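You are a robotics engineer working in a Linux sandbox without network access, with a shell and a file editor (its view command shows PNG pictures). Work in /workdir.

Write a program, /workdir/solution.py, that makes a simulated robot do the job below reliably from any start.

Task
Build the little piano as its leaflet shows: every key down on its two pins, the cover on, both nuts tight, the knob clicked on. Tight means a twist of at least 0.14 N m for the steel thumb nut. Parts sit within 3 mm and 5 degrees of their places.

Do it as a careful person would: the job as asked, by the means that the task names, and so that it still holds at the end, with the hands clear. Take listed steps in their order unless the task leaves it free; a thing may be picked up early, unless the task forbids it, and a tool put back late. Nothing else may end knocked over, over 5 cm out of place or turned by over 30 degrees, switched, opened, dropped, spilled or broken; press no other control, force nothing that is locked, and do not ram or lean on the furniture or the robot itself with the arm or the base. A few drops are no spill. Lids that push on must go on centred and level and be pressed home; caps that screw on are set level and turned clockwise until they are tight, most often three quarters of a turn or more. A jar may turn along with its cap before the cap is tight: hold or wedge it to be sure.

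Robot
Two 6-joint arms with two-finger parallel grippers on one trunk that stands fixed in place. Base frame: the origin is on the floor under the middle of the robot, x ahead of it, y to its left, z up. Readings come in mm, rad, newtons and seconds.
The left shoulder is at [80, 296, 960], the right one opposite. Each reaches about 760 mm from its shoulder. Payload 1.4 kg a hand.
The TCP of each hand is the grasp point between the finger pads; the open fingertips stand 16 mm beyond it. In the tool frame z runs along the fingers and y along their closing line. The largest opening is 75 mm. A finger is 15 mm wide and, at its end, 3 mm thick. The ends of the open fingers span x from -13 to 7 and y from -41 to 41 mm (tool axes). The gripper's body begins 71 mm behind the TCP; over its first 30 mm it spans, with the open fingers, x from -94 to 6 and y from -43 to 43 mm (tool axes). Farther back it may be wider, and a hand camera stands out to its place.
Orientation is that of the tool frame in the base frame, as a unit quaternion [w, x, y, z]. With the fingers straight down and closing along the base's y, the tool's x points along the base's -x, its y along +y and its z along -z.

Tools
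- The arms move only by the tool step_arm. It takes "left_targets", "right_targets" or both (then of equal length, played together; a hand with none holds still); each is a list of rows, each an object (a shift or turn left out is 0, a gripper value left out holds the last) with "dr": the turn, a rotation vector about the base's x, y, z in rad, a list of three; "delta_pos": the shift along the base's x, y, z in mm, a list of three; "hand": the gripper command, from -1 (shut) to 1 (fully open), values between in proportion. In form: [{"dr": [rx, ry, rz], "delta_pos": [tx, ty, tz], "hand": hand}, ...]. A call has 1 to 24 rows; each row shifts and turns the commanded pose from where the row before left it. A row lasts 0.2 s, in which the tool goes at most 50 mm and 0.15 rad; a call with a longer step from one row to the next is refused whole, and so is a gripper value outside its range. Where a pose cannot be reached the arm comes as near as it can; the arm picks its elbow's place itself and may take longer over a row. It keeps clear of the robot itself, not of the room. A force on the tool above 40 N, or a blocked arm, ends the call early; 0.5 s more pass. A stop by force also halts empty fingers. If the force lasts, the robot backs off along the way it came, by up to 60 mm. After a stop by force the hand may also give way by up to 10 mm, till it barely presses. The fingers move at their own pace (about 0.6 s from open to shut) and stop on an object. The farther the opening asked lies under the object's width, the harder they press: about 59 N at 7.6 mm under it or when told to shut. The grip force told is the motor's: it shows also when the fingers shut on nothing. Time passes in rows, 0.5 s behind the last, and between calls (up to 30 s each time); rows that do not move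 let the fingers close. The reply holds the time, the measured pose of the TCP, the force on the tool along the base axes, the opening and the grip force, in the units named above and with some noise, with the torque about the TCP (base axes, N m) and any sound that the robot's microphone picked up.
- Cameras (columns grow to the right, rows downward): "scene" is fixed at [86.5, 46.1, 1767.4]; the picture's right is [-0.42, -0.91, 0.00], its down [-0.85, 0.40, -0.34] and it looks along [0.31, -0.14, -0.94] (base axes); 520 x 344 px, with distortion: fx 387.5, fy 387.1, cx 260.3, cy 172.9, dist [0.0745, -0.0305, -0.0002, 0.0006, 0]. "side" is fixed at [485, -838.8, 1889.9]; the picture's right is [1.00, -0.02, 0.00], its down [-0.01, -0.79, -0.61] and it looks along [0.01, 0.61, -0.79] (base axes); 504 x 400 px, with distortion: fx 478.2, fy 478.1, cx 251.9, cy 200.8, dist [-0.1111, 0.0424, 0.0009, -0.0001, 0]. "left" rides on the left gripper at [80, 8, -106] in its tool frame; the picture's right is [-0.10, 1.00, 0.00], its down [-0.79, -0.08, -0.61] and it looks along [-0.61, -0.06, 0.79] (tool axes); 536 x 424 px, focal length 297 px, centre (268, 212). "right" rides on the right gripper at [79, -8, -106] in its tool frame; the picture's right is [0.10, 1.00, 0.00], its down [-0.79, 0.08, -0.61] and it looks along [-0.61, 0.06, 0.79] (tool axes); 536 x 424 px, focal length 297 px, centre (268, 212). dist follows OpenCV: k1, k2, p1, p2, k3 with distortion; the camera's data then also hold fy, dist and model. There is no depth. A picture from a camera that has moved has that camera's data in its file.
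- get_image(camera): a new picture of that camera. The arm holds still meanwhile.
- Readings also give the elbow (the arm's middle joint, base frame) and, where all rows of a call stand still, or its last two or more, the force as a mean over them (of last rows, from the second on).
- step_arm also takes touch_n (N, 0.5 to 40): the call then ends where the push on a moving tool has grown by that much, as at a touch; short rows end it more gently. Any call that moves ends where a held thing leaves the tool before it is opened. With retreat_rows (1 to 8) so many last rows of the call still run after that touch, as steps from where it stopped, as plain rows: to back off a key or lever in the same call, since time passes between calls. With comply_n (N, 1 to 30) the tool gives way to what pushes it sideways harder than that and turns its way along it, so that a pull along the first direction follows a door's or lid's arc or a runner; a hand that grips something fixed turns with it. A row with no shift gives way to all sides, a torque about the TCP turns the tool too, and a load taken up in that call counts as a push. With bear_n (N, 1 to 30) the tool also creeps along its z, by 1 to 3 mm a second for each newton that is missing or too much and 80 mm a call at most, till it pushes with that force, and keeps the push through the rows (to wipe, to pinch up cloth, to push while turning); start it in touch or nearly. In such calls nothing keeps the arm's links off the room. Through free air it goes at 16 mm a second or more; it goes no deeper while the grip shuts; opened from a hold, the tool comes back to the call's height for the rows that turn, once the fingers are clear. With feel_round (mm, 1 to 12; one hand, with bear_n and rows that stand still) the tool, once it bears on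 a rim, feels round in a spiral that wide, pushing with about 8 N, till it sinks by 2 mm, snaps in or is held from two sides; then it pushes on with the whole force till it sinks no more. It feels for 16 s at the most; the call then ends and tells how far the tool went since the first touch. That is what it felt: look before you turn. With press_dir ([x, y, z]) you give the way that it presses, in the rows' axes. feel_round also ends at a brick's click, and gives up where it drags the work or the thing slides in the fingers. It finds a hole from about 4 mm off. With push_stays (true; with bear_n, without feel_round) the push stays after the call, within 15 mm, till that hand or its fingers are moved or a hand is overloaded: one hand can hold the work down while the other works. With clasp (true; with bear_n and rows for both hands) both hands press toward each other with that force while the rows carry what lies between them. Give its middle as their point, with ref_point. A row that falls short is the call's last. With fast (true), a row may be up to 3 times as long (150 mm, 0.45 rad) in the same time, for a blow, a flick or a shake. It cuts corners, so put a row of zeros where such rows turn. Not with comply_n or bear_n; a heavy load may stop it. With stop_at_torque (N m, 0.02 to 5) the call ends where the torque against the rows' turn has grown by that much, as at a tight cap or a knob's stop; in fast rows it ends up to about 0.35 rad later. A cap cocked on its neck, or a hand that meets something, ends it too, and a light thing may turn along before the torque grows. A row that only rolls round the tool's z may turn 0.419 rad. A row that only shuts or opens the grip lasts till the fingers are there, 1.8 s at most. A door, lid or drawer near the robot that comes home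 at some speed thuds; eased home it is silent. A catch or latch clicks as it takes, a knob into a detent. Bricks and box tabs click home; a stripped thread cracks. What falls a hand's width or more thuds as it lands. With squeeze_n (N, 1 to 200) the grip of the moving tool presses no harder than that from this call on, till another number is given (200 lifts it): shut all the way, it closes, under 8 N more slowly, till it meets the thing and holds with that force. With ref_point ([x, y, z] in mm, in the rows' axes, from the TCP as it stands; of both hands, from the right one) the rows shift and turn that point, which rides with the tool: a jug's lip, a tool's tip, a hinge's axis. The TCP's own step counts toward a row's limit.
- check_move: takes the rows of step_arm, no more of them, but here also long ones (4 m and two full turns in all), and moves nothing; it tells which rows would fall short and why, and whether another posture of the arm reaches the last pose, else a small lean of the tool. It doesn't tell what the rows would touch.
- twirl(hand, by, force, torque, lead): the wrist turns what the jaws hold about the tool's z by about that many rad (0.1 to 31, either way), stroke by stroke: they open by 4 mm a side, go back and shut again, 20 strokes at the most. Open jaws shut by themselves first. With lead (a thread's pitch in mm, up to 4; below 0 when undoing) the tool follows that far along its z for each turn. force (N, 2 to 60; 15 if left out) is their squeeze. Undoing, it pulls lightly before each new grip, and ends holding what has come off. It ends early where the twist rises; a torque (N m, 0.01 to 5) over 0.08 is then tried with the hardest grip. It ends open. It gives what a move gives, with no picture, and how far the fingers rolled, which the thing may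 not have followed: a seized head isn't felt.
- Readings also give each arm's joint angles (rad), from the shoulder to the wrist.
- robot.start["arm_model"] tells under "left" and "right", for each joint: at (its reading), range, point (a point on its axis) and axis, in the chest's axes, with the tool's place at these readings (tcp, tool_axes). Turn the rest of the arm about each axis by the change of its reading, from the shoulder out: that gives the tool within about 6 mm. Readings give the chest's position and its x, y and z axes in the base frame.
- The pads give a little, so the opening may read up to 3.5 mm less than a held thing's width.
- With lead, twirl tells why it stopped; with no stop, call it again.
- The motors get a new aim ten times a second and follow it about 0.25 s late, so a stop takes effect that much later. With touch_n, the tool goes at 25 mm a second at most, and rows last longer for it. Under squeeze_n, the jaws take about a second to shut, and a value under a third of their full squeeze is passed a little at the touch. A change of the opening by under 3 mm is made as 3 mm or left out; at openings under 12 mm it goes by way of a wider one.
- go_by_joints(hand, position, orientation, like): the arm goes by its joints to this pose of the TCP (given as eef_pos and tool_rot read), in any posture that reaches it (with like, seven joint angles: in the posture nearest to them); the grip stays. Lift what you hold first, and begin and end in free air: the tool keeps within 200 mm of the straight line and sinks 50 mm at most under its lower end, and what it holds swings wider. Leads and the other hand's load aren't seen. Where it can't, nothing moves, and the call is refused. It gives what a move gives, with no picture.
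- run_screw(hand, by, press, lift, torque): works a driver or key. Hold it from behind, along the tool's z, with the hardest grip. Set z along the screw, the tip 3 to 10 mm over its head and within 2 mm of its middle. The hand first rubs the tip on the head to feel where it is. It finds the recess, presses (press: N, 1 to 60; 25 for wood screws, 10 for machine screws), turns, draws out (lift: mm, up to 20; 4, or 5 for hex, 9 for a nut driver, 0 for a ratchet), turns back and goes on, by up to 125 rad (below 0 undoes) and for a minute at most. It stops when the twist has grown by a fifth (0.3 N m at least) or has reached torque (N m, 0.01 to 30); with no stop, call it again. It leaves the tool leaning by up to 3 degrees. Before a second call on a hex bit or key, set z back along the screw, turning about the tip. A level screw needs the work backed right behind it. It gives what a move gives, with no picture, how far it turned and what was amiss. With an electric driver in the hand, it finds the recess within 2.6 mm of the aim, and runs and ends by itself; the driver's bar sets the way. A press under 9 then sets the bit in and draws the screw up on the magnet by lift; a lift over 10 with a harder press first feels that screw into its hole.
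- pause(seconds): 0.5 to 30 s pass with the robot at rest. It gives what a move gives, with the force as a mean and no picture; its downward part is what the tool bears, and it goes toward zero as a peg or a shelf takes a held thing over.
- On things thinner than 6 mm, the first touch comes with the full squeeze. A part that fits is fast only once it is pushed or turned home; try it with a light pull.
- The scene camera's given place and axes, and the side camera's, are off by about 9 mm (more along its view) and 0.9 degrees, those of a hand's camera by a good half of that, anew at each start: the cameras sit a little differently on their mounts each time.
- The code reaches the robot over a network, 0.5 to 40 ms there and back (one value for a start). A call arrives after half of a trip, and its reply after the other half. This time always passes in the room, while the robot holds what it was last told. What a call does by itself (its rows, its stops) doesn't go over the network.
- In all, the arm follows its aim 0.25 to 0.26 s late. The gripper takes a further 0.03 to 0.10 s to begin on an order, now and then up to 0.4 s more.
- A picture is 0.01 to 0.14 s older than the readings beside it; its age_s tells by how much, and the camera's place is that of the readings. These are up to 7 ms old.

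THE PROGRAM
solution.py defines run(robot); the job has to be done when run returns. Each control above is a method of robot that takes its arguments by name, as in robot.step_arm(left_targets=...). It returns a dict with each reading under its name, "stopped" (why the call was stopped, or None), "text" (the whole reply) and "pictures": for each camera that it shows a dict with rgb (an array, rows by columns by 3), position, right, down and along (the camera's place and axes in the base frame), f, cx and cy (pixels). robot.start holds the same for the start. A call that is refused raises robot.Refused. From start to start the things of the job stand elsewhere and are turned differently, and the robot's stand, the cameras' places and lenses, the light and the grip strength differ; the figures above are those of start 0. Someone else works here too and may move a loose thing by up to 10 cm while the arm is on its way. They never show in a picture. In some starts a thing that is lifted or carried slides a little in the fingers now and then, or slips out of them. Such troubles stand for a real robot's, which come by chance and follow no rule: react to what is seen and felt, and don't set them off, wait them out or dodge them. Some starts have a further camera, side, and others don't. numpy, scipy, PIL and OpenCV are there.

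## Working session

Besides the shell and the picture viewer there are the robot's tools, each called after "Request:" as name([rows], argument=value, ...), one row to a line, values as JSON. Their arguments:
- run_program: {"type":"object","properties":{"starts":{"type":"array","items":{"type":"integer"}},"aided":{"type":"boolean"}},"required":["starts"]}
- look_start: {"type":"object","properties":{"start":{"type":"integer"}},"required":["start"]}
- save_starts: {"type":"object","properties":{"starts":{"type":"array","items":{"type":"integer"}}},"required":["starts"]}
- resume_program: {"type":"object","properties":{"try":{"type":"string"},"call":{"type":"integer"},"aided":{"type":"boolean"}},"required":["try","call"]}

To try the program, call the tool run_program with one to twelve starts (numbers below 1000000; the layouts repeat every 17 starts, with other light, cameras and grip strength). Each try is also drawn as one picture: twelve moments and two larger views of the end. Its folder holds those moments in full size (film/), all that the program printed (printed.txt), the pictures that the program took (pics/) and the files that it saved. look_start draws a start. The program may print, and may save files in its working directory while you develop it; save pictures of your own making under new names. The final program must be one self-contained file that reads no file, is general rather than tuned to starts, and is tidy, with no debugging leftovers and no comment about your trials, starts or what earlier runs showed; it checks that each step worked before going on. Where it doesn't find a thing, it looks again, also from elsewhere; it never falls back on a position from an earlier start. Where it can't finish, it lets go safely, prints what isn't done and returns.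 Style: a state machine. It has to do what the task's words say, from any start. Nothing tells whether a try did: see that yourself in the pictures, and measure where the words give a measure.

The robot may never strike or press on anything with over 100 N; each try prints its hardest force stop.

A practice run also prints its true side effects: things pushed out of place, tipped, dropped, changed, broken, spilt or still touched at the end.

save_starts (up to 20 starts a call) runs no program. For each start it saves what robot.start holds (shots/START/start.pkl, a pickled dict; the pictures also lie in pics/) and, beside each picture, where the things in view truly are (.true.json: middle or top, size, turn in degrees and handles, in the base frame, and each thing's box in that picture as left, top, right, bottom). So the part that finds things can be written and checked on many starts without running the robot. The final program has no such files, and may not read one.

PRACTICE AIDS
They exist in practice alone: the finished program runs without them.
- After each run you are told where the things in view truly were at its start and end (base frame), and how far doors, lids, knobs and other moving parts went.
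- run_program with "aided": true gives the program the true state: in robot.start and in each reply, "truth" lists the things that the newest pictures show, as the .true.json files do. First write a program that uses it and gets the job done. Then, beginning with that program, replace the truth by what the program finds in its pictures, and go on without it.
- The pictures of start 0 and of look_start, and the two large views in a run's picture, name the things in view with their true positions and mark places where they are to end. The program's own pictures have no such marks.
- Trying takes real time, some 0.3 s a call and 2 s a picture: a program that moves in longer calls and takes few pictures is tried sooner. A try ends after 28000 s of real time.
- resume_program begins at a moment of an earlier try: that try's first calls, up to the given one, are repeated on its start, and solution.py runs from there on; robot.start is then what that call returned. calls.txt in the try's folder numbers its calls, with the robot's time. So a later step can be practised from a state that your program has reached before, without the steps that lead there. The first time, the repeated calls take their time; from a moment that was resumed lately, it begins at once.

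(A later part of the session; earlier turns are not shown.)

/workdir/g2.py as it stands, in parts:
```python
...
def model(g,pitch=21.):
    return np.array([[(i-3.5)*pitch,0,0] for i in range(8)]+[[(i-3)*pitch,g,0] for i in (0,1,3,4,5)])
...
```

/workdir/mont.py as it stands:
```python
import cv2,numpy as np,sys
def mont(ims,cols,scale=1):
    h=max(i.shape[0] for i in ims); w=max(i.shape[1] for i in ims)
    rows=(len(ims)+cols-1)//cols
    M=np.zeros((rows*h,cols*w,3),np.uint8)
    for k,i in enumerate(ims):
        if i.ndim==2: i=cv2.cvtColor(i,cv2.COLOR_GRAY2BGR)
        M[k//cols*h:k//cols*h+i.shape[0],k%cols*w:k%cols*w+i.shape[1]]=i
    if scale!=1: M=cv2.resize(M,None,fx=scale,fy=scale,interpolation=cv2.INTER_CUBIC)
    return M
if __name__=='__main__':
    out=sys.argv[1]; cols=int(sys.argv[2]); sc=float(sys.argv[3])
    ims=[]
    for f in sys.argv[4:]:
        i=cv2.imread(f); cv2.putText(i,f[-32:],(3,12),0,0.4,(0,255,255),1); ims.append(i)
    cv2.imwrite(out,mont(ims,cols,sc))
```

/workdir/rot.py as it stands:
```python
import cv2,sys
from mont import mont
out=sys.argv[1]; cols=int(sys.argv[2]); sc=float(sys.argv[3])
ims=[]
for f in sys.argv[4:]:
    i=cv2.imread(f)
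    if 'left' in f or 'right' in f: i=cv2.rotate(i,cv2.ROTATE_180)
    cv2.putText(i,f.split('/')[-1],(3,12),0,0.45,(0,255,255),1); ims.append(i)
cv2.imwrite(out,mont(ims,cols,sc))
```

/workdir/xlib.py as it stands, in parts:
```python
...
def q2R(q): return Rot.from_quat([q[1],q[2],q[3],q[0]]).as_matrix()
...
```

View /workdir/v/a.png

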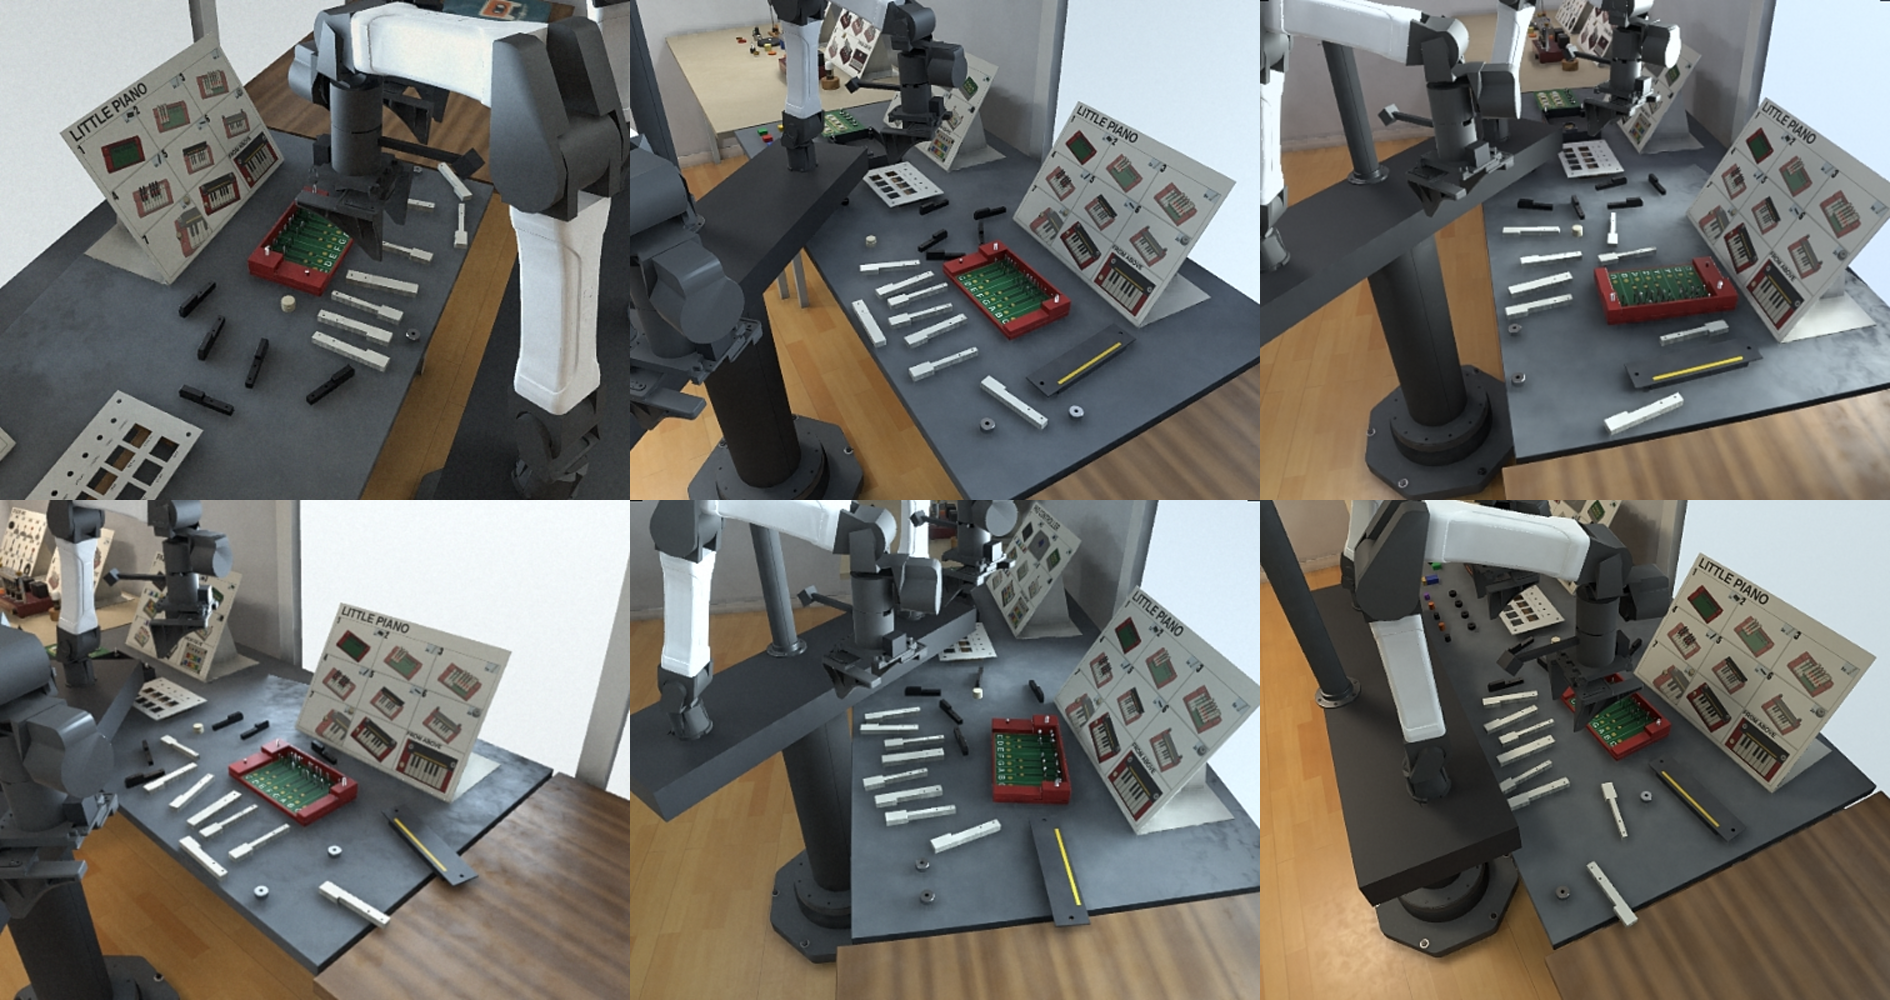

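```bash
cd /workdir; mkdir -p src; cat > src/a_geom.py <<'E'
import math

import cv2
import numpy as np
from scipy.spatial.transform import Rotation

# --------------------------------------------------------------------------
# Rigid motions (4 x 4 matrices, mm and rad)
# --------------------------------------------------------------------------
DEG = math.pi / 180
UP = np.array([0.0, 0.0, 1.0])
FINGERS_DOWN = np.diag([-1.0, 1.0, -1.0])


def turn(axis, angle):
    """Rotation matrices about axis 0, 1 or 2; angle may be an array."""
    c, s = np.cos(angle), np.sin(angle)
    i, j = (axis + 1) % 3, (axis + 2) % 3
    out = np.zeros(np.shape(c) + (3, 3))
    out[..., axis, axis] = 1
    out[..., i, i] = out[..., j, j] = c
    out[..., i, j], out[..., j, i] = -s, s
    return out


def rot_exp(vector):
    return cv2.Rodrigues(np.asarray(vector, float))[0]


def rot_log(matrix):
    return Rotation.from_matrix(matrix).as_rotvec()


def pose(position=(0, 0, 0), rotation=np.eye(3)):
    position, rotation = np.asarray(position, float), np.asarray(rotation)
    out = np.zeros(np.broadcast_shapes(position.shape[:-1], rotation.shape[:-2]) + (4, 4))
    out[..., :3, :3], out[..., :3, 3], out[..., 3, 3] = rotation, position, 1
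    return out


def flat_pose(x, y, z, yaw):
    return pose((x, y, z), turn(2, yaw))


def inv(t):
    rotation = np.swapaxes(t[..., :3, :3], -1, -2)
    return pose(-(rotation @ t[..., :3, 3:])[..., 0], rotation)


def carry(t, points):
    return np.asarray(points, float) @ t[:3, :3].T + t[:3, 3]


def shifted(t, offset):
    out = t.copy()
    out[..., :3, 3] += offset
    return out


def twist_pose(twist):
    return pose(twist[:3], rot_exp(twist[3:]))


def pose_twist(t):
    return np.r_[t[:3, 3], rot_log(t[:3, :3])]


def yaw_of(t):
    return math.atan2(t[1, 0] - t[0, 1], t[0, 0] + t[1, 1])


def tilt_of(t):
    return math.acos(np.clip(t[2, 2], -1, 1))


def wrap(angle):
    return (angle + math.pi) % (2 * math.pi) - math.pi


def unit(v):
    return v / np.maximum(np.linalg.norm(v, axis=-1, keepdims=True), 1e-9)


def tool_turn(yaw, pitch=0.0, roll=0.0):
    """Fingers down, closing across the heading yaw, their tips pitched ahead."""
    return turn(2, yaw) @ turn(0, roll) @ turn(1, -np.asarray(pitch)) @ FINGERS_DOWN


# --------------------------------------------------------------------------
# Arm kinematics: base turn, three pitch joints, wrist swing, tool roll
# --------------------------------------------------------------------------
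class Kinematics:
    JOINTS = [0, 1, 3, 4, 5, 6]
    ZERO = np.array([0, 0, 1, 1, 1, 0]) * math.pi / 2
    AXES = (2, 1, 1, 1, 0, 2)

    def __init__(self, model, chest):
        """Derives the link lengths from the model by turning it to ZERO."""
        at, limits, points, axes = (np.array(model[key], float)[self.JOINTS]
                                    for key in ("at", "range", "point", "axis"))
        t, places, self.sign = pose(chest), [], np.ones(6)
        for i, axis in enumerate(unit(axes)):
            places.append(carry(t, points[i]))
            self.sign[i] = np.sign((t[:3, :3] @ axis)[self.AXES[i]])
            rotation = rot_exp(axis * (self.ZERO[i] - at[i]))
            t = t @ pose(points[i] - rotation @ points[i], rotation)
        tcp = carry(t, model["tcp"])
        self.base = np.r_[places[0][:2], places[1][2]]
        wrist = np.r_[places[5][:2], places[4][2]]
        chain = [self.base, places[1], places[2], places[3], wrist, wrist, tcp]
        self.links = np.diff(chain, axis=0) * [1, 0, 1]
        self.limits = np.sort((limits - self.ZERO[:, None]) * self.sign[:, None], axis=1)

    def from_reading(self, angles):
        return (np.array(angles)[self.JOINTS] - self.ZERO) * self.sign

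    def frames(self, q):
        """The six joints' frames and the tool's pose; q may be a stack."""
        q = np.asarray(q, float)
        place, rotation, out = self.base, np.eye(3), []
        for i in range(6):
            rotation = rotation @ turn(self.AXES[i], q[..., i])
            out.append(pose(place, rotation))
            place = place + rotation @ self.links[i]
        return out + [pose(place, rotation @ FINGERS_DOWN)]

    def forward(self, q):
        return self.frames(q)[-1]

    def jacobian(self, q):
        frames = self.frames(q)
        axes = np.array([f[:3, k] for f, k in zip(frames, self.AXES)])
        arms = frames[6][:3, 3] - np.array([f[:3, 3] for f in frames[:6]])
        return np.vstack([np.cross(axes, arms).T, axes.T])

    def inverse(self, t):
        """Joint angles for tool poses, and the room (rad) left to the nearest limit."""
        rotation = t[..., :3, :3] @ FINGERS_DOWN
        wrist = t[..., :3, 3] - rotation @ self.links[5] - self.base
        heading = np.arctan2(wrist[..., 1], wrist[..., 0])
        local = turn(2, -heading) @ rotation
        pitch = np.arctan2(local[..., 0, 2], local[..., 2, 2])
        swing = -np.arcsin(np.clip(local[..., 1, 2], -1, 1))
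        roll = np.arctan2(local[..., 1, 0], local[..., 1, 1])
        drop = -self.links[3, 2]
        x = np.hypot(wrist[..., 0], wrist[..., 1]) - self.links[0, 0] + drop * np.sin(pitch)
        z = wrist[..., 2] + drop * np.cos(pitch)
        upper, fore = np.linalg.norm(self.links[1:3], axis=1)
        cosine = (x * x + z * z - upper ** 2 - fore ** 2) / (2 * upper * fore)
        bend = np.arccos(np.clip(cosine, -1, 1))
        shoulder = np.arctan2(x, z) - np.arctan2(fore * np.sin(bend), upper + fore * np.cos(bend))
        elbow = bend - math.atan2(self.links[2, 0], self.links[2, 2])
        q = np.stack([heading, shoulder, elbow, pitch - shoulder - elbow, swing, roll], -1)
        room = np.minimum(q - self.limits[:, 0], self.limits[:, 1] - q).min(-1)
        return q, np.minimum(room, np.minimum(bend - 0.25, 8 * (0.97 - cosine)))
E
cat > t3.py <<'E'
import pickle,json,sys
sys.path.insert(0,'src')
from a_geom import *
from xlib import q2R
np.set_printoptions(suppress=True,linewidth=200,precision=2)
st=pickle.load(open('shots/16/start.pkl','rb'))
K={h:Kinematics(st['arm_model'][h],st['chest position']) for h in('left','right')}
print(K['left'].links,K['left'].limits,K['right'].limits)
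k=K['right']
LOG=pickle.load(open('runs/003_start16/log.pkl','rb'))
n=0
for l in LOG:
    if l[0]=='step':
        o=l[4];qc,_=k.inverse(pose(l[2],l[3]));qr=k.from_reading(o['right_joint angles']);qp,_=k.inverse(pose(o['right_eef_pos'],q2R(o['right_tool_rot'])))
        n+=1
        if n<48: print(l[2],'err mrad',(1000*(qr-qc)).round(0),'read',(qr*1000).round(0))
for s in range(17):
    c=[t for t in json.load(open(f'shots/{s}/pics/000_scene.true.json'))['things'] if 'case' in t['name']][0]
    T=flat_pose(*c['centre'][:2],740,c['yaw']*DEG)@pose((7,-35.6,12.4))
    out=f"{s:2d} "
    for h in K:
      out+=' | '+h[0]
      for flip in(0,1):
        out+=' f%d'%flip
        for P in((-73.5,40,30),(73.5,40,30)):
            ps=np.arange(-30,51,1)*DEG
            t=T@pose(P,tool_turn(math.pi/2+flip*math.pi,ps))
            q,r=K[h].inverse(t);ok=r>0.06
            out+=' [%3d,%3d]'%(round(ps[ok].min()/DEG),round(ps[ok].max()/DEG)) if ok.any() else ' [  -    ]'
    print(out)
E
python3 t3.py
```

```text
[[  20.01    0.      0.  ]
 [  -0.04    0.    264.  ]
 [ 245.04   -0.     60.  ]
 [  -0.04    0.    -73.91]
 [   0.      0.      0.  ]
 [ -43.93   -0.   -166.38]] [[-3.02  2.58]
 [-1.54  2.06]
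 [-1.54  1.48]
 [-3.11 -0.03]
 [-1.54  1.54]
 [-2.06  2.06]] [[-2.58  3.02]
 [-1.54  2.06]
 [-1.54  1.48]
 [-3.11 -0.03]
 [-1.54  1.54]
 [-2.06  2.06]]
[ 400. -371.  900.] err mrad [  5. -12.  14. -12.   2.  -1.] read [-178.  476.  -23. -463.    2.  182.]
[ 480. -371.  900.] err mrad [ -7. -14.  35. -24.   2.   5.] read [-159.  829. -587. -245.    2.  157.]
[ 520. -371.  850.] err mrad [  -3.   -9.   -4. -102.    2.    1.] read [-143. 1107. -936. -286.    2.  141.]
[ 540. -371.  830.] err mrad [ -2.  18. -21.  22.  -7.   0.] read [-145.  983. -604. -534.   18.  141.]
[ 540. -330.  825.] err mrad [ -1.  11. -19.  10.  -5.   2.] read [  -68.   703.   -56. -1081.    23.    63.]
[ 540. -410.  825.] err mrad [ 1.  0.  6. -5. -5. -3.] read [ -239.   740.  -115. -1049.    96.   215.]
[ 560. -371.  830.] err mrad [-2.  7.  5. -5. -0.  1.] read [ -157.   717.   -58. -1171.    77.   136.]
[ 480. -300.  830.] err mrad [-4. -7.  9. -7.  5. -1.] read [  82.  764. -204. -566.    5.  960.]
[ 500. -300.  830.] err mrad [  0. -13.  13. -16.  -1.  -3.] read [ -35.  742. -192. -553.  348. 1606.]
[ 500. -400.  830.] err mrad [  0.  -7.  10. -14.  -5.  -2.] read [-288.  869. -400. -348.  412. 1885.]
[ 500. -440.  830.] err mrad [ 3. -1. -6. -1.  2.  4.] read [-365. 1016. -669. -355.    2. -675.]
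[ 500. -440.  830.] err mrad [-3.  8.  1.  3.  4.  2.] read [ -279.   799.  -267.  -620.  -331. -1276.]
[ 500. -340.  830.] err mrad [  3.  18. -16.   6.   3.   1.] read [  -19.   768.  -204.  -566.  -433. -1545.]
[ 450. -371.  830.] err mrad [  5.  -7.   6. -10.  -5.  -3.] read [-157.  749. -180. -580.   -5.  159.]
[ 420. -371.  800.] err mrad [ 2. 10. -4.  3. -2. -5.] read [ -202.   443.   483. -1260.    67.   187.]
[ 500. -371.  830.] err mrad [ -6. -24.  34. -32.   4.   6.] read [-152.  958. -564. -417.    4.  152.]
[ 501. -371.  830.] err mrad [ -2. -18.  37. -22.   4.   6.] read [-148.  970. -571. -402.    4.  152.]
[ 502. -371.  830.] err mrad [ -3. -17.  22. -18.   4.   7.] read [-148.  976. -597. -393.    4.  152.]
[ 503. -371.  830.] err mrad [ -2. -18.  28. -21.   4.   7.] read [-147.  981. -602. -391.    4.  152.]
[ 504. -371.  830.] err mrad [ -2. -17.  23. -19.   4.   5.] read [-147.  988. -618. -384.    4.  150.]
[ 505. -371.  830.] err mrad [ -3. -25.  34. -25.   4.   6.] read [-147.  986. -618. -384.    4.  150.]
[ 506. -371.  830.] err mrad [ -3. -26.  36. -27.   4.   6.] read [-147.  991. -627. -381.    4.  150.]
[ 505. -371.  830.] err mrad [ -3. -18.  27. -22.   4.   6.] read [-147.  993. -625. -381.    4.  150.]
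[ 504. -371.  830.] err mrad [ -2. -10.  25. -16.   4.   5.] read [-147.  995. -616. -381.    4.  150.]
[ 503. -371.  830.] err mrad [ -2.  -4.  19. -12.   4.   5.] read [-147.  995. -611. -382.    4.  150.]
[ 502. -371.  830.] err mrad [ -2.  -3.  20. -13.   4.   5.] read [-147.  990. -599. -388.    4.  150.]
[ 501. -371.  830.] err mrad [ -1.  -2.  16. -11.   4.   6.] read [-147.  986. -592. -391.    4.  152.]
[ 500. -371.  830.] err mrad [ -1.  -3.  20. -13.   4.   6.] read [-147.  979. -578. -398.    4.  152.]
[ 500. -371.  830.] err mrad [ -1.  -3.  20. -11.   4.   4.] read [-147.  979. -578. -396.    4.  150.]
[ 500. -371.  830.] err mrad [ -1.  -3.  20. -11.   4.   4.] read [-147.  979. -578. -396.    4.  150.]
[ 500. -370.  830.] err mrad [ -3.  -5.  27. -17.   4.   6.] read [-147.  976. -569. -402.    4.  150.]
[ 500. -369.  830.] err mrad [ -3.  -4.  26. -16.   4.   8.] read [-145.  976. -569. -402.    4.  150.]
[ 500. -368.  830.] err mrad [ -3.  -4.  24. -15.   4.   8.] read [-143.  976. -569. -402.    4.  148.]
[ 500. -367.  830.] err mrad [ -2.  -3.  23. -14.   4.   9.] read [-140.  976. -569. -402.    4.  147.]
[ 500. -366.  830.] err mrad [ -2.  -2.  21. -15.   4.   7.] read [-138.  976. -569. -403.    4.  143.]
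[ 500. -365.  830.] err mrad [ -2.  -5.  22. -14.   4.   9.] read [-136.  972. -567. -403.    4.  143.]
[ 500. -366.  830.] err mrad [ -2.  -6.  23. -17.   4.   7.] read [-138.  972. -567. -405.    4.  143.]
[ 500. -367.  830.] err mrad [ -2.  -7.  25. -15.   4.   5.] read [-140.  972. -567. -403.    4.  143.]
[ 500. -368.  830.] err mrad [ -0.  -8.  24. -16.   4.   3.] read [-140.  972. -569. -403.    4.  143.]
[ 500. -369.  830.] err mrad [  1.  -8.  24. -17.   4.   1.] read [-141.  972. -571. -403.    4.  143.]
[ 500. -370.  830.] err mrad [  3.  -9.  27. -18.   4.   1.] read [-141.  972. -569. -403.    4.  145.]
[ 500. -371.  830.] err mrad [  3. -10.  29. -18.   4.  -1.] read [-143.  972. -569. -403.    4.  145.]
[ 500. -371.  830.] err mrad [  3. -12.  27. -18.   4.  -1.] read [-143.  970. -571. -403.    4.  145.]
[ 500. -371.  830.] err mrad [  3. -12.  27. -18.   4.  -1.] read [-143.  970. -571. -403.    4.  145.]
[ 500. -371.  831.] err mrad [  3. -11.  20. -17.   4.  -1.] read [-143.  970. -580. -398.    4.  145.]
[ 500. -371.  832.] err mrad [  3. -10.  20. -17.   4.  -1.] read [-143.  970. -583. -395.    4.  145.]
[ 500. -371.  833.] err mrad [  3. -11.  20. -18.   4.  -1.] read [-143.  969. -585. -393.    4.  145.]
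 0  | l f0 [-16, 50] [  -    ] f1 [-30,  3] [  -    ] | r f0 [ 37, 50] [ 41, 50] f1 [  -    ] [  -    ]
 1  | l f0 [ 13, 50] [ 46, 50] f1 [  -    ] [  -    ] | r f0 [ 18, 50] [  0, 50] f1 [  -    ] [  -    ]
 2  | l f0 [ 31, 50] [  -    ] f1 [  -    ] [  -    ] | r f0 [-11, 50] [-15, 50] f1 [  -    ] [  -    ]
 3  | l f0 [-11, 50] [  -    ] f1 [-30,  5] [  -    ] | r f0 [ 41, 50] [ 47, 50] f1 [  -    ] [  -    ]
 4  | l f0 [-23, 50] [  -    ] f1 [-30,  4] [  -    ] | r f0 [ 30, 50] [ 31, 50] f1 [  -    ] [  -    ]
 5  | l f0 [-15, 50] [ 33, 50] f1 [  -    ] [-30,-13] | r f0 [ 44, 50] [ 38, 50] f1 [  -    ] [  -    ]
 6  | l f0 [ 12, 50] [  -    ] f1 [-30,  9] [  -    ] | r f0 [ 21, 50] [ 30, 50] f1 [  -    ] [  -    ]
 7  | l f0 [-24, 50] [ 38, 50] f1 [-30, -7] [-30,-20] | r f0 [ 43, 50] [ 44, 50] f1 [  -    ] [  -    ]
 8  | l f0 [  -    ] [-30, 36] f1 [  -    ] [-26, 50] | r f0 [  -    ] [  -    ] f1 [ 20, 50] [ 12, 50]
 9  | l f0 [ 36, 50] [ 16, 50] f1 [  -    ] [  -    ] | r f0 [  -    ] [  -    ] f1 [  -    ] [  -    ]
10  | l f0 [  -    ] [  -    ] f1 [  -    ] [  -    ] | r f0 [ 19, 50] [ 41, 50] f1 [  -    ] [  -    ]
11  | l f0 [-30, 50] [ 32, 50] f1 [-30, 15] [-30,-13] | r f0 [ 25, 50] [ 27, 50] f1 [  -    ] [  -    ]
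12  | l f0 [  -    ] [-30, 50] f1 [  -    ] [-30, 43] | r f0 [  -    ] [  -    ] f1 [ 40, 50] [ 15, 50]
13  | l f0 [ 11, 50] [ -3, 50] f1 [  -    ] [  -    ] | r f0 [  -    ] [  -    ] f1 [  -    ] [  -    ]
14  | l f0 [-15, 50] [  -    ] f1 [-30, 14] [  -    ] | r f0 [ 27, 50] [ 32, 50] f1 [  -    ] [  -    ]
15  | l f0 [-19, 50] [ 32, 50] f1 [  -    ] [-30,-12] | r f0 [ 35, 50] [ 30, 50] f1 [  -    ] [  -    ]
16  | l f0 [  -    ] [  -    ] f1 [  -    ] [  -    ] | r f0 [-14, 50] [ -8, 50] f1 [  -    ] [  -    ]
```

```bash
cd /workdir
mkdir -p exp; cat > exp/base0.py <<'E'
import pickle,time
np.set_printoptions(suppress=True,linewidth=200,precision=2)
LOG=[]
def save(): pickle.dump(LOG,open('log.pkl','wb'))
def qR(q): return Rotation.from_quat([q[1],q[2],q[3],q[0]]).as_matrix()
class XArm:
    def __init__(s,robot,h):
        s.r=robot;s.h=h;s.K=Kinematics(robot.start['arm_model'][h],robot.start['chest position']);s.up(robot.start);s.cmd=s.T.copy()
    def up(s,o):
        s.o=o;s.T=pose(o[s.h+'_eef_pos'],qR(o[s.h+'_tool_rot']));s.q=s.K.inverse(s.T)[0]
    def play(s,poses,hand=None,**kw):
        while poses:
            part,poses=poses[:24],poses[24:];rows=[]
            for t in part:
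                rows.append({'delta_pos':(t[:3,3]-s.cmd[:3,3]).tolist(),'dr':rot_log(t[:3,:3]@s.cmd[:3,:3].T).tolist()});s.cmd=t
                if hand is not None: rows[-1]['hand']=hand
            o=s.r.step_arm(**{s.h+'_targets':rows},**kw);s.up(o)
            LOG.append(('step',s.h,s.cmd,{k:v for k,v in o.items() if k not in('pictures','truth')}))
            extra=[l for l in o['text'].split('\n') if not l.split(':')[0] in o and 'allow' not in l]
            if extra or o['stopped']: print(s.h,o['time_s'],o['stopped'],extra)
            if 'reach' in o['text'] or o['stopped']: s.cmd=s.T.copy();return False
        return True
    def go(s,T,hand=None,still=3,**kw):
        a=s.K.inverse(s.cmd)[0];b=s.K.inverse(T)[0];n=1
        while True:
            u=np.linspace(0,1,n+1);P=s.K.forward(a+(u*u*(3-2*u))[:,None]*(b-a));P[0]=s.cmd;P[-1]=T
            P[1:-1,2,3]=np.maximum(P[1:-1,2,3],min(T[2,3],s.cmd[2,3]))
            if all(np.linalg.norm(x[:3,3]-y[:3,3])<45 and np.linalg.norm(rot_log(x[:3,:3]@y[:3,:3].T))<0.145 for x,y in zip(P,P[1:])): break
            n+=1
        return s.play(list(P[1:])+[T]*still,hand,**kw)
    def pic(s):
        o=s.r.get_image(camera=s.h)
        LOG.append(('pic',s.h,o['pictures'][s.h],{k:v for k,v in s.o.items() if k not in('pictures','truth')},o.get('truth')))
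        return o['pictures'][s.h]
E
cat > exp/cal.py <<'E'
def run(robot):
    t0=time.time()
    LOG.append(('start',{k:v for k,v in robot.start.items()}))
    c=[t for t in robot.start['truth'] if 'case' in t['name']][0] if isinstance(robot.start['truth'],list) else None
    B=flat_pose(*c['centre'][:2],740,c['yaw']*DEG)@pose((7,-35.6,12.4))
    pads=carry(B,[[-73.5,0,0],[73.5,0,0],[-63,22,0],[42,22,0],[0,10,0]])
    rng=np.random.default_rng(1)
    A={h:XArm(robot,h) for h in('left','right')}
    park={'left':pose((280,380,950),tool_turn(0.3)),'right':pose((280,-420,950),tool_turn(-0.4))}
    for h in A: A[h].go(park[h])
    for h,a in A.items():
        p=robot.start['pictures'][h]
        T0=pose(robot.start[h+'_eef_pos'],qR(robot.start[h+'_tool_rot']))
        M=inv(T0)@pose(p['position'],np.array([p['right'],p['down'],p['along']]).T)
        views=[]
        for _ in range(200000):
            P=np.array([*(c['centre'][:2]+rng.uniform(-260,260,2)),rng.uniform(835,930)])
            if (P[:2]-c['centre'][:2])@[.7,.7]>10 or P[0]<300: continue
            T=pose(P,tool_turn(rng.uniform(-2.5,2.5),rng.uniform(-25,35)*DEG,rng.uniform(-20,20)*DEG))
            if a.K.inverse(T)[1]<0.12 or (T@M)[0,3]<230: continue
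            Y=carry(inv(T@M),pads);uv=Y[:,:2]/Y[:,2:]*297+[268,212]
            if Y[:,2].min()<60 or Y[:,2].max()>290 or uv[:,0].min()<30 or uv[:,0].max()>506 or uv[:,1].min()<25: continue
            if uv[:,1].max()>170 and not(uv[:,1].max()<300 and ((uv[:,0]>200)&(uv[:,0]<335)).sum()>=3): continue
            views.append(T)
            if len(views)==20: break
        print(h,len(views))
        for T in views: a.go(T);a.pic()
        a.go(park[h])
    save()
E
cat src/a_geom.py exp/base0.py exp/cal.py > solution.py
```

```text
(no output)
```

Request:
run_program(starts=[1,4,8,11], aided=true)

```text
start 1: the program ran to its end; ended at 146 s after 86 calls; force stops 0; side effects: none; picture: runs/004_start1/film.png
truly, at the start (base frame, mm): red piano case middle [508.0, -53.0, 766.0], turned -89.0 degrees; white piano key middle [400.0, -234.0, 746.0], turned 98.0 degrees; white piano key middle [362.0, 50.0, 746.0], turned -91.0 degrees; white piano key middle [331.0, -349.0, 746.0], turned -136.0 degrees; white piano key middle [350.0, 142.0, 746.0], turned -93.0 degrees; white piano key middle [361.0, -101.0, 746.0], turned -89.0 degrees; white piano key middle [278.0, -218.0, 746.0], turned -165.0 degrees; white piano key middle [362.0, 100.0, 746.0], turned -88.0 degrees; white piano key middle [358.0, -9.0, 746.0], turned -82.0 degrees; black piano key middle [552.0, 212.0, 750.0], turned -170.0 degrees; black piano key middle [618.0, 152.0, 750.0], turned 175.0 degrees; black piano key middle [464.0, 224.0, 750.0], turned 12.0 degrees; black piano key middle [496.0, 313.0, 750.0], turned 93.0 degrees; black piano key middle [350.0, 213.0, 750.0], turned -25.0 degrees; grey key cover middle [575.0, -310.0, 747.0], turned -54.0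 degrees; steel thumb nut middle [273.0, 79.0, 747.0], turned -95.0 degrees
truly, at the end (base frame, mm): red piano case middle [508.0, -53.0, 766.0], turned -89.0 degrees; white piano key middle [400.0, -234.0, 746.0], turned 98.0 degrees; white piano key middle [362.0, 50.0, 746.0], turned -91.0 degrees; white piano key middle [331.0, -349.0, 746.0], turned -136.0 degrees; white piano key middle [350.0, 142.0, 746.0], turned -93.0 degrees; white piano key middle [361.0, -101.0, 746.0], turned -89.0 degrees; white piano key middle [278.0, -218.0, 746.0], turned -165.0 degrees; white piano key middle [362.0, 100.0, 746.0], turned -88.0 degrees; white piano key middle [358.0, -9.0, 746.0], turned -82.0 degrees; black piano key middle [552.0, 212.0, 750.0], turned -170.0 degrees; black piano key middle [618.0, 152.0, 750.0], turned 175.0 degrees; black piano key middle [464.0, 224.0, 750.0], turned 12.0 degrees; black piano key middle [496.0, 313.0, 750.0], turned 93.0 degrees; black piano key middle [350.0, 213.0, 750.0], turned -25.0 degrees; grey key cover middle [575.0, -310.0, 747.0], turned -54.0 degrees; steel thumb nut middle [273.0, 79.0, 747.0], turned -95.0 degrees
left 20
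right 20

start 4: the program ran to its end; ended at 182 s after 94 calls; force stops 0; side effects: none; picture: runs/004_start4/film.png
truly, at the start (base frame, mm): red piano case middle [519.0, 86.0, 766.0], turned -49.0 degrees; white piano key middle [476.0, -126.0, 746.0], turned -40.0 degrees; white piano key middle [374.0, 8.0, 746.0], turned -45.0 degrees; white piano key middle [661.0, -2.0, 746.0], turned -37.0 degrees; white piano key middle [249.0, 80.0, 746.0], turned -37.0 degrees; white piano key middle [446.0, -59.0, 746.0], turned -51.0 degrees; white piano key middle [557.0, -170.0, 746.0], turned 134.0 degrees; white piano key middle [310.0, 48.0, 746.0], turned -61.0 degrees; white piano key middle [391.0, -38.0, 746.0], turned -47.0 degrees; black piano key middle [393.0, 180.0, 750.0], turned -39.0 degrees; black piano key middle [360.0, 229.0, 750.0], turned -28.0 degrees; black piano key middle [507.0, 294.0, 750.0], turned -61.0 degrees; black piano key middle [350.0, 343.0, 750.0], turned 90.0 degrees; black piano key middle [245.0, 223.0, 750.0], turned -101.0 degrees; grey key cover middle [716.0, -219.0, 747.0], turned 176.0 degrees; steel thumb nut middle [724.0, -38.0, 747.0], turned 152.0 degrees
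truly, at the end (base frame, mm): red piano case middle [519.0, 86.0, 766.0], turned -49.0 degrees; white piano key middle [476.0, -126.0, 746.0], turned -40.0 degrees; white piano key middle [374.0, 8.0, 746.0], turned -45.0 degrees; white piano key middle [661.0, -2.0, 746.0], turned -37.0 degrees; white piano key middle [249.0, 80.0, 746.0], turned -37.0 degrees; white piano key middle [446.0, -59.0, 746.0], turned -51.0 degrees; white piano key middle [557.0, -170.0, 746.0], turned 134.0 degrees; white piano key middle [310.0, 48.0, 746.0], turned -61.0 degrees; white piano key middle [391.0, -38.0, 746.0], turned -47.0 degrees; black piano key middle [393.0, 180.0, 750.0], turned -39.0 degrees; black piano key middle [360.0, 229.0, 750.0], turned -28.0 degrees; black piano key middle [507.0, 294.0, 750.0], turned -61.0 degrees; black piano key middle [350.0, 343.0, 750.0], turned 90.0 degrees; black piano key middle [245.0, 223.0, 750.0], turned -101.0 degrees; grey key cover middle [716.0, -219.0, 747.0], turned 176.0 degrees; steel thumb nut middle [724.0, -38.0, 747.0], turned 152.0 degrees
left 20
right 20

start 8: the program ran to its end; ended at 173 s after 93 calls; force stops 0; side effects: none; picture: runs/004_start8/film.png
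truly, at the start (base frame, mm): red piano case middle [524.0, -9.0, 766.0], turned 135.0 degrees; white piano key middle [361.0, -181.0, 746.0], turned -135.0 degrees; white piano key middle [308.0, -29.0, 746.0], turned -38.0 degrees; white piano key middle [505.0, -230.0, 746.0], turned 156.0 degrees; white piano key middle [237.0, 35.0, 746.0], turned -46.0 degrees; white piano key middle [597.0, -258.0, 746.0], turned -38.0 degrees; white piano key middle [457.0, -156.0, 746.0], turned -41.0 degrees; white piano key middle [275.0, 7.0, 746.0], turned -49.0 degrees; white piano key middle [383.0, -94.0, 746.0], turned 5.0 degrees; black piano key middle [347.0, 119.0, 750.0], turned -48.0 degrees; black piano key middle [533.0, 152.0, 750.0], turned 82.0 degrees; black piano key middle [299.0, 239.0, 750.0], turned -32.0 degrees; black piano key middle [375.0, 325.0, 750.0], turned -104.0 degrees; black piano key middle [202.0, 193.0, 750.0], turned 24.0 degrees; grey key cover middle [681.0, -270.0, 747.0], turned -135.0 degrees; steel thumb nut middle [673.0, -188.0, 747.0], turned 0.0 degrees
truly, at the end (base frame, mm): red piano case middle [524.0, -9.0, 766.0], turned 135.0 degrees; white piano key middle [361.0, -181.0, 746.0], turned -135.0 degrees; white piano key middle [308.0, -29.0, 746.0], turned -38.0 degrees; white piano key middle [505.0, -230.0, 746.0], turned 156.0 degrees; white piano key middle [237.0, 35.0, 746.0], turned -46.0 degrees; white piano key middle [597.0, -258.0, 746.0], turned -38.0 degrees; white piano key middle [457.0, -156.0, 746.0], turned -41.0 degrees; white piano key middle [275.0, 7.0, 746.0], turned -49.0 degrees; white piano key middle [383.0, -94.0, 746.0], turned 5.0 degrees; black piano key middle [347.0, 119.0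, 750.0], turned -48.0 degrees; black piano key middle [533.0, 152.0, 750.0], turned 82.0 degrees; black piano key middle [299.0, 239.0, 750.0], turned -32.0 degrees; black piano key middle [375.0, 325.0, 750.0], turned -104.0 degrees; black piano key middle [202.0, 193.0, 750.0], turned 24.0 degrees; grey key cover middle [681.0, -270.0, 747.0], turned -135.0 degrees; steel thumb nut middle [673.0, -188.0, 747.0], turned 0.0 degrees
left 20
right 20

start 11: the program ran to its end; ended at 162 s after 91 calls; force stops 0; side effects: none; picture: runs/004_start11/film.png
truly, at the start (base frame, mm): red piano case middle [485.0, 98.0, 766.0], turned -45.0 degrees; white piano key middle [421.0, -105.0, 746.0], turned -63.0 degrees; white piano key middle [313.0, 29.0, 746.0], turned -45.0 degrees; white piano key middle [494.0, -136.0, 746.0], turned -48.0 degrees; white piano key middle [243.0, 95.0, 746.0], turned 141.0 degrees; white piano key middle [402.0, -28.0, 746.0], turned -39.0 degrees; white piano key middle [595.0, -163.0, 746.0], turned -129.0 degrees; white piano key middle [300.0, 73.0, 746.0], turned -48.0 degrees; white piano key middle [340.0, -14.0, 746.0], turned -53.0 degrees; black piano key middle [347.0, 259.0, 750.0], turned -48.0 degrees; black piano key middle [475.0, 409.0, 750.0], turned -59.0 degrees; black piano key middle [403.0, 353.0, 750.0], turned 23.0 degrees; black piano key middle [514.0, 265.0, 750.0], turned 25.0 degrees; black piano key middle [188.0, 205.0, 750.0], turned -120.0 degrees; grey key cover middle [733.0, -59.0, 747.0], turned -63.0 degrees; steel thumb nut middle [639.0, -134.0, 747.0], turned -38.0 degrees
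truly, at the end (base frame, mm): red piano case middle [485.0, 98.0, 766.0], turned -45.0 degrees; white piano key middle [421.0, -105.0, 746.0], turned -63.0 degrees; white piano key middle [313.0, 29.0, 746.0], turned -45.0 degrees; white piano key middle [494.0, -136.0, 746.0], turned -48.0 degrees; white piano key middle [243.0, 95.0, 746.0], turned 141.0 degrees; white piano key middle [402.0, -28.0, 746.0], turned -39.0 degrees; white piano key middle [595.0, -163.0, 746.0], turned -129.0 degrees; white piano key middle [300.0, 73.0, 746.0], turned -48.0 degrees; white piano key middle [340.0, -14.0, 746.0], turned -53.0 degrees; black piano key middle [347.0, 259.0, 750.0], turned -48.0 degrees; black piano key middle [475.0, 409.0, 750.0], turned -59.0 degrees; black piano key middle [403.0, 353.0, 750.0], turned 23.0 degrees; black piano key middle [514.0, 265.0, 750.0], turned 25.0 degrees; black piano key middle [188.0, 205.0, 750.0], turned -120.0 degrees; grey key cover middle [733.0, -59.0, 747.0], turned -63.0 degrees; steel thumb nut middle [639.0, -134.0, 747.0], turned -38.0 degrees
left 20
right 20
```

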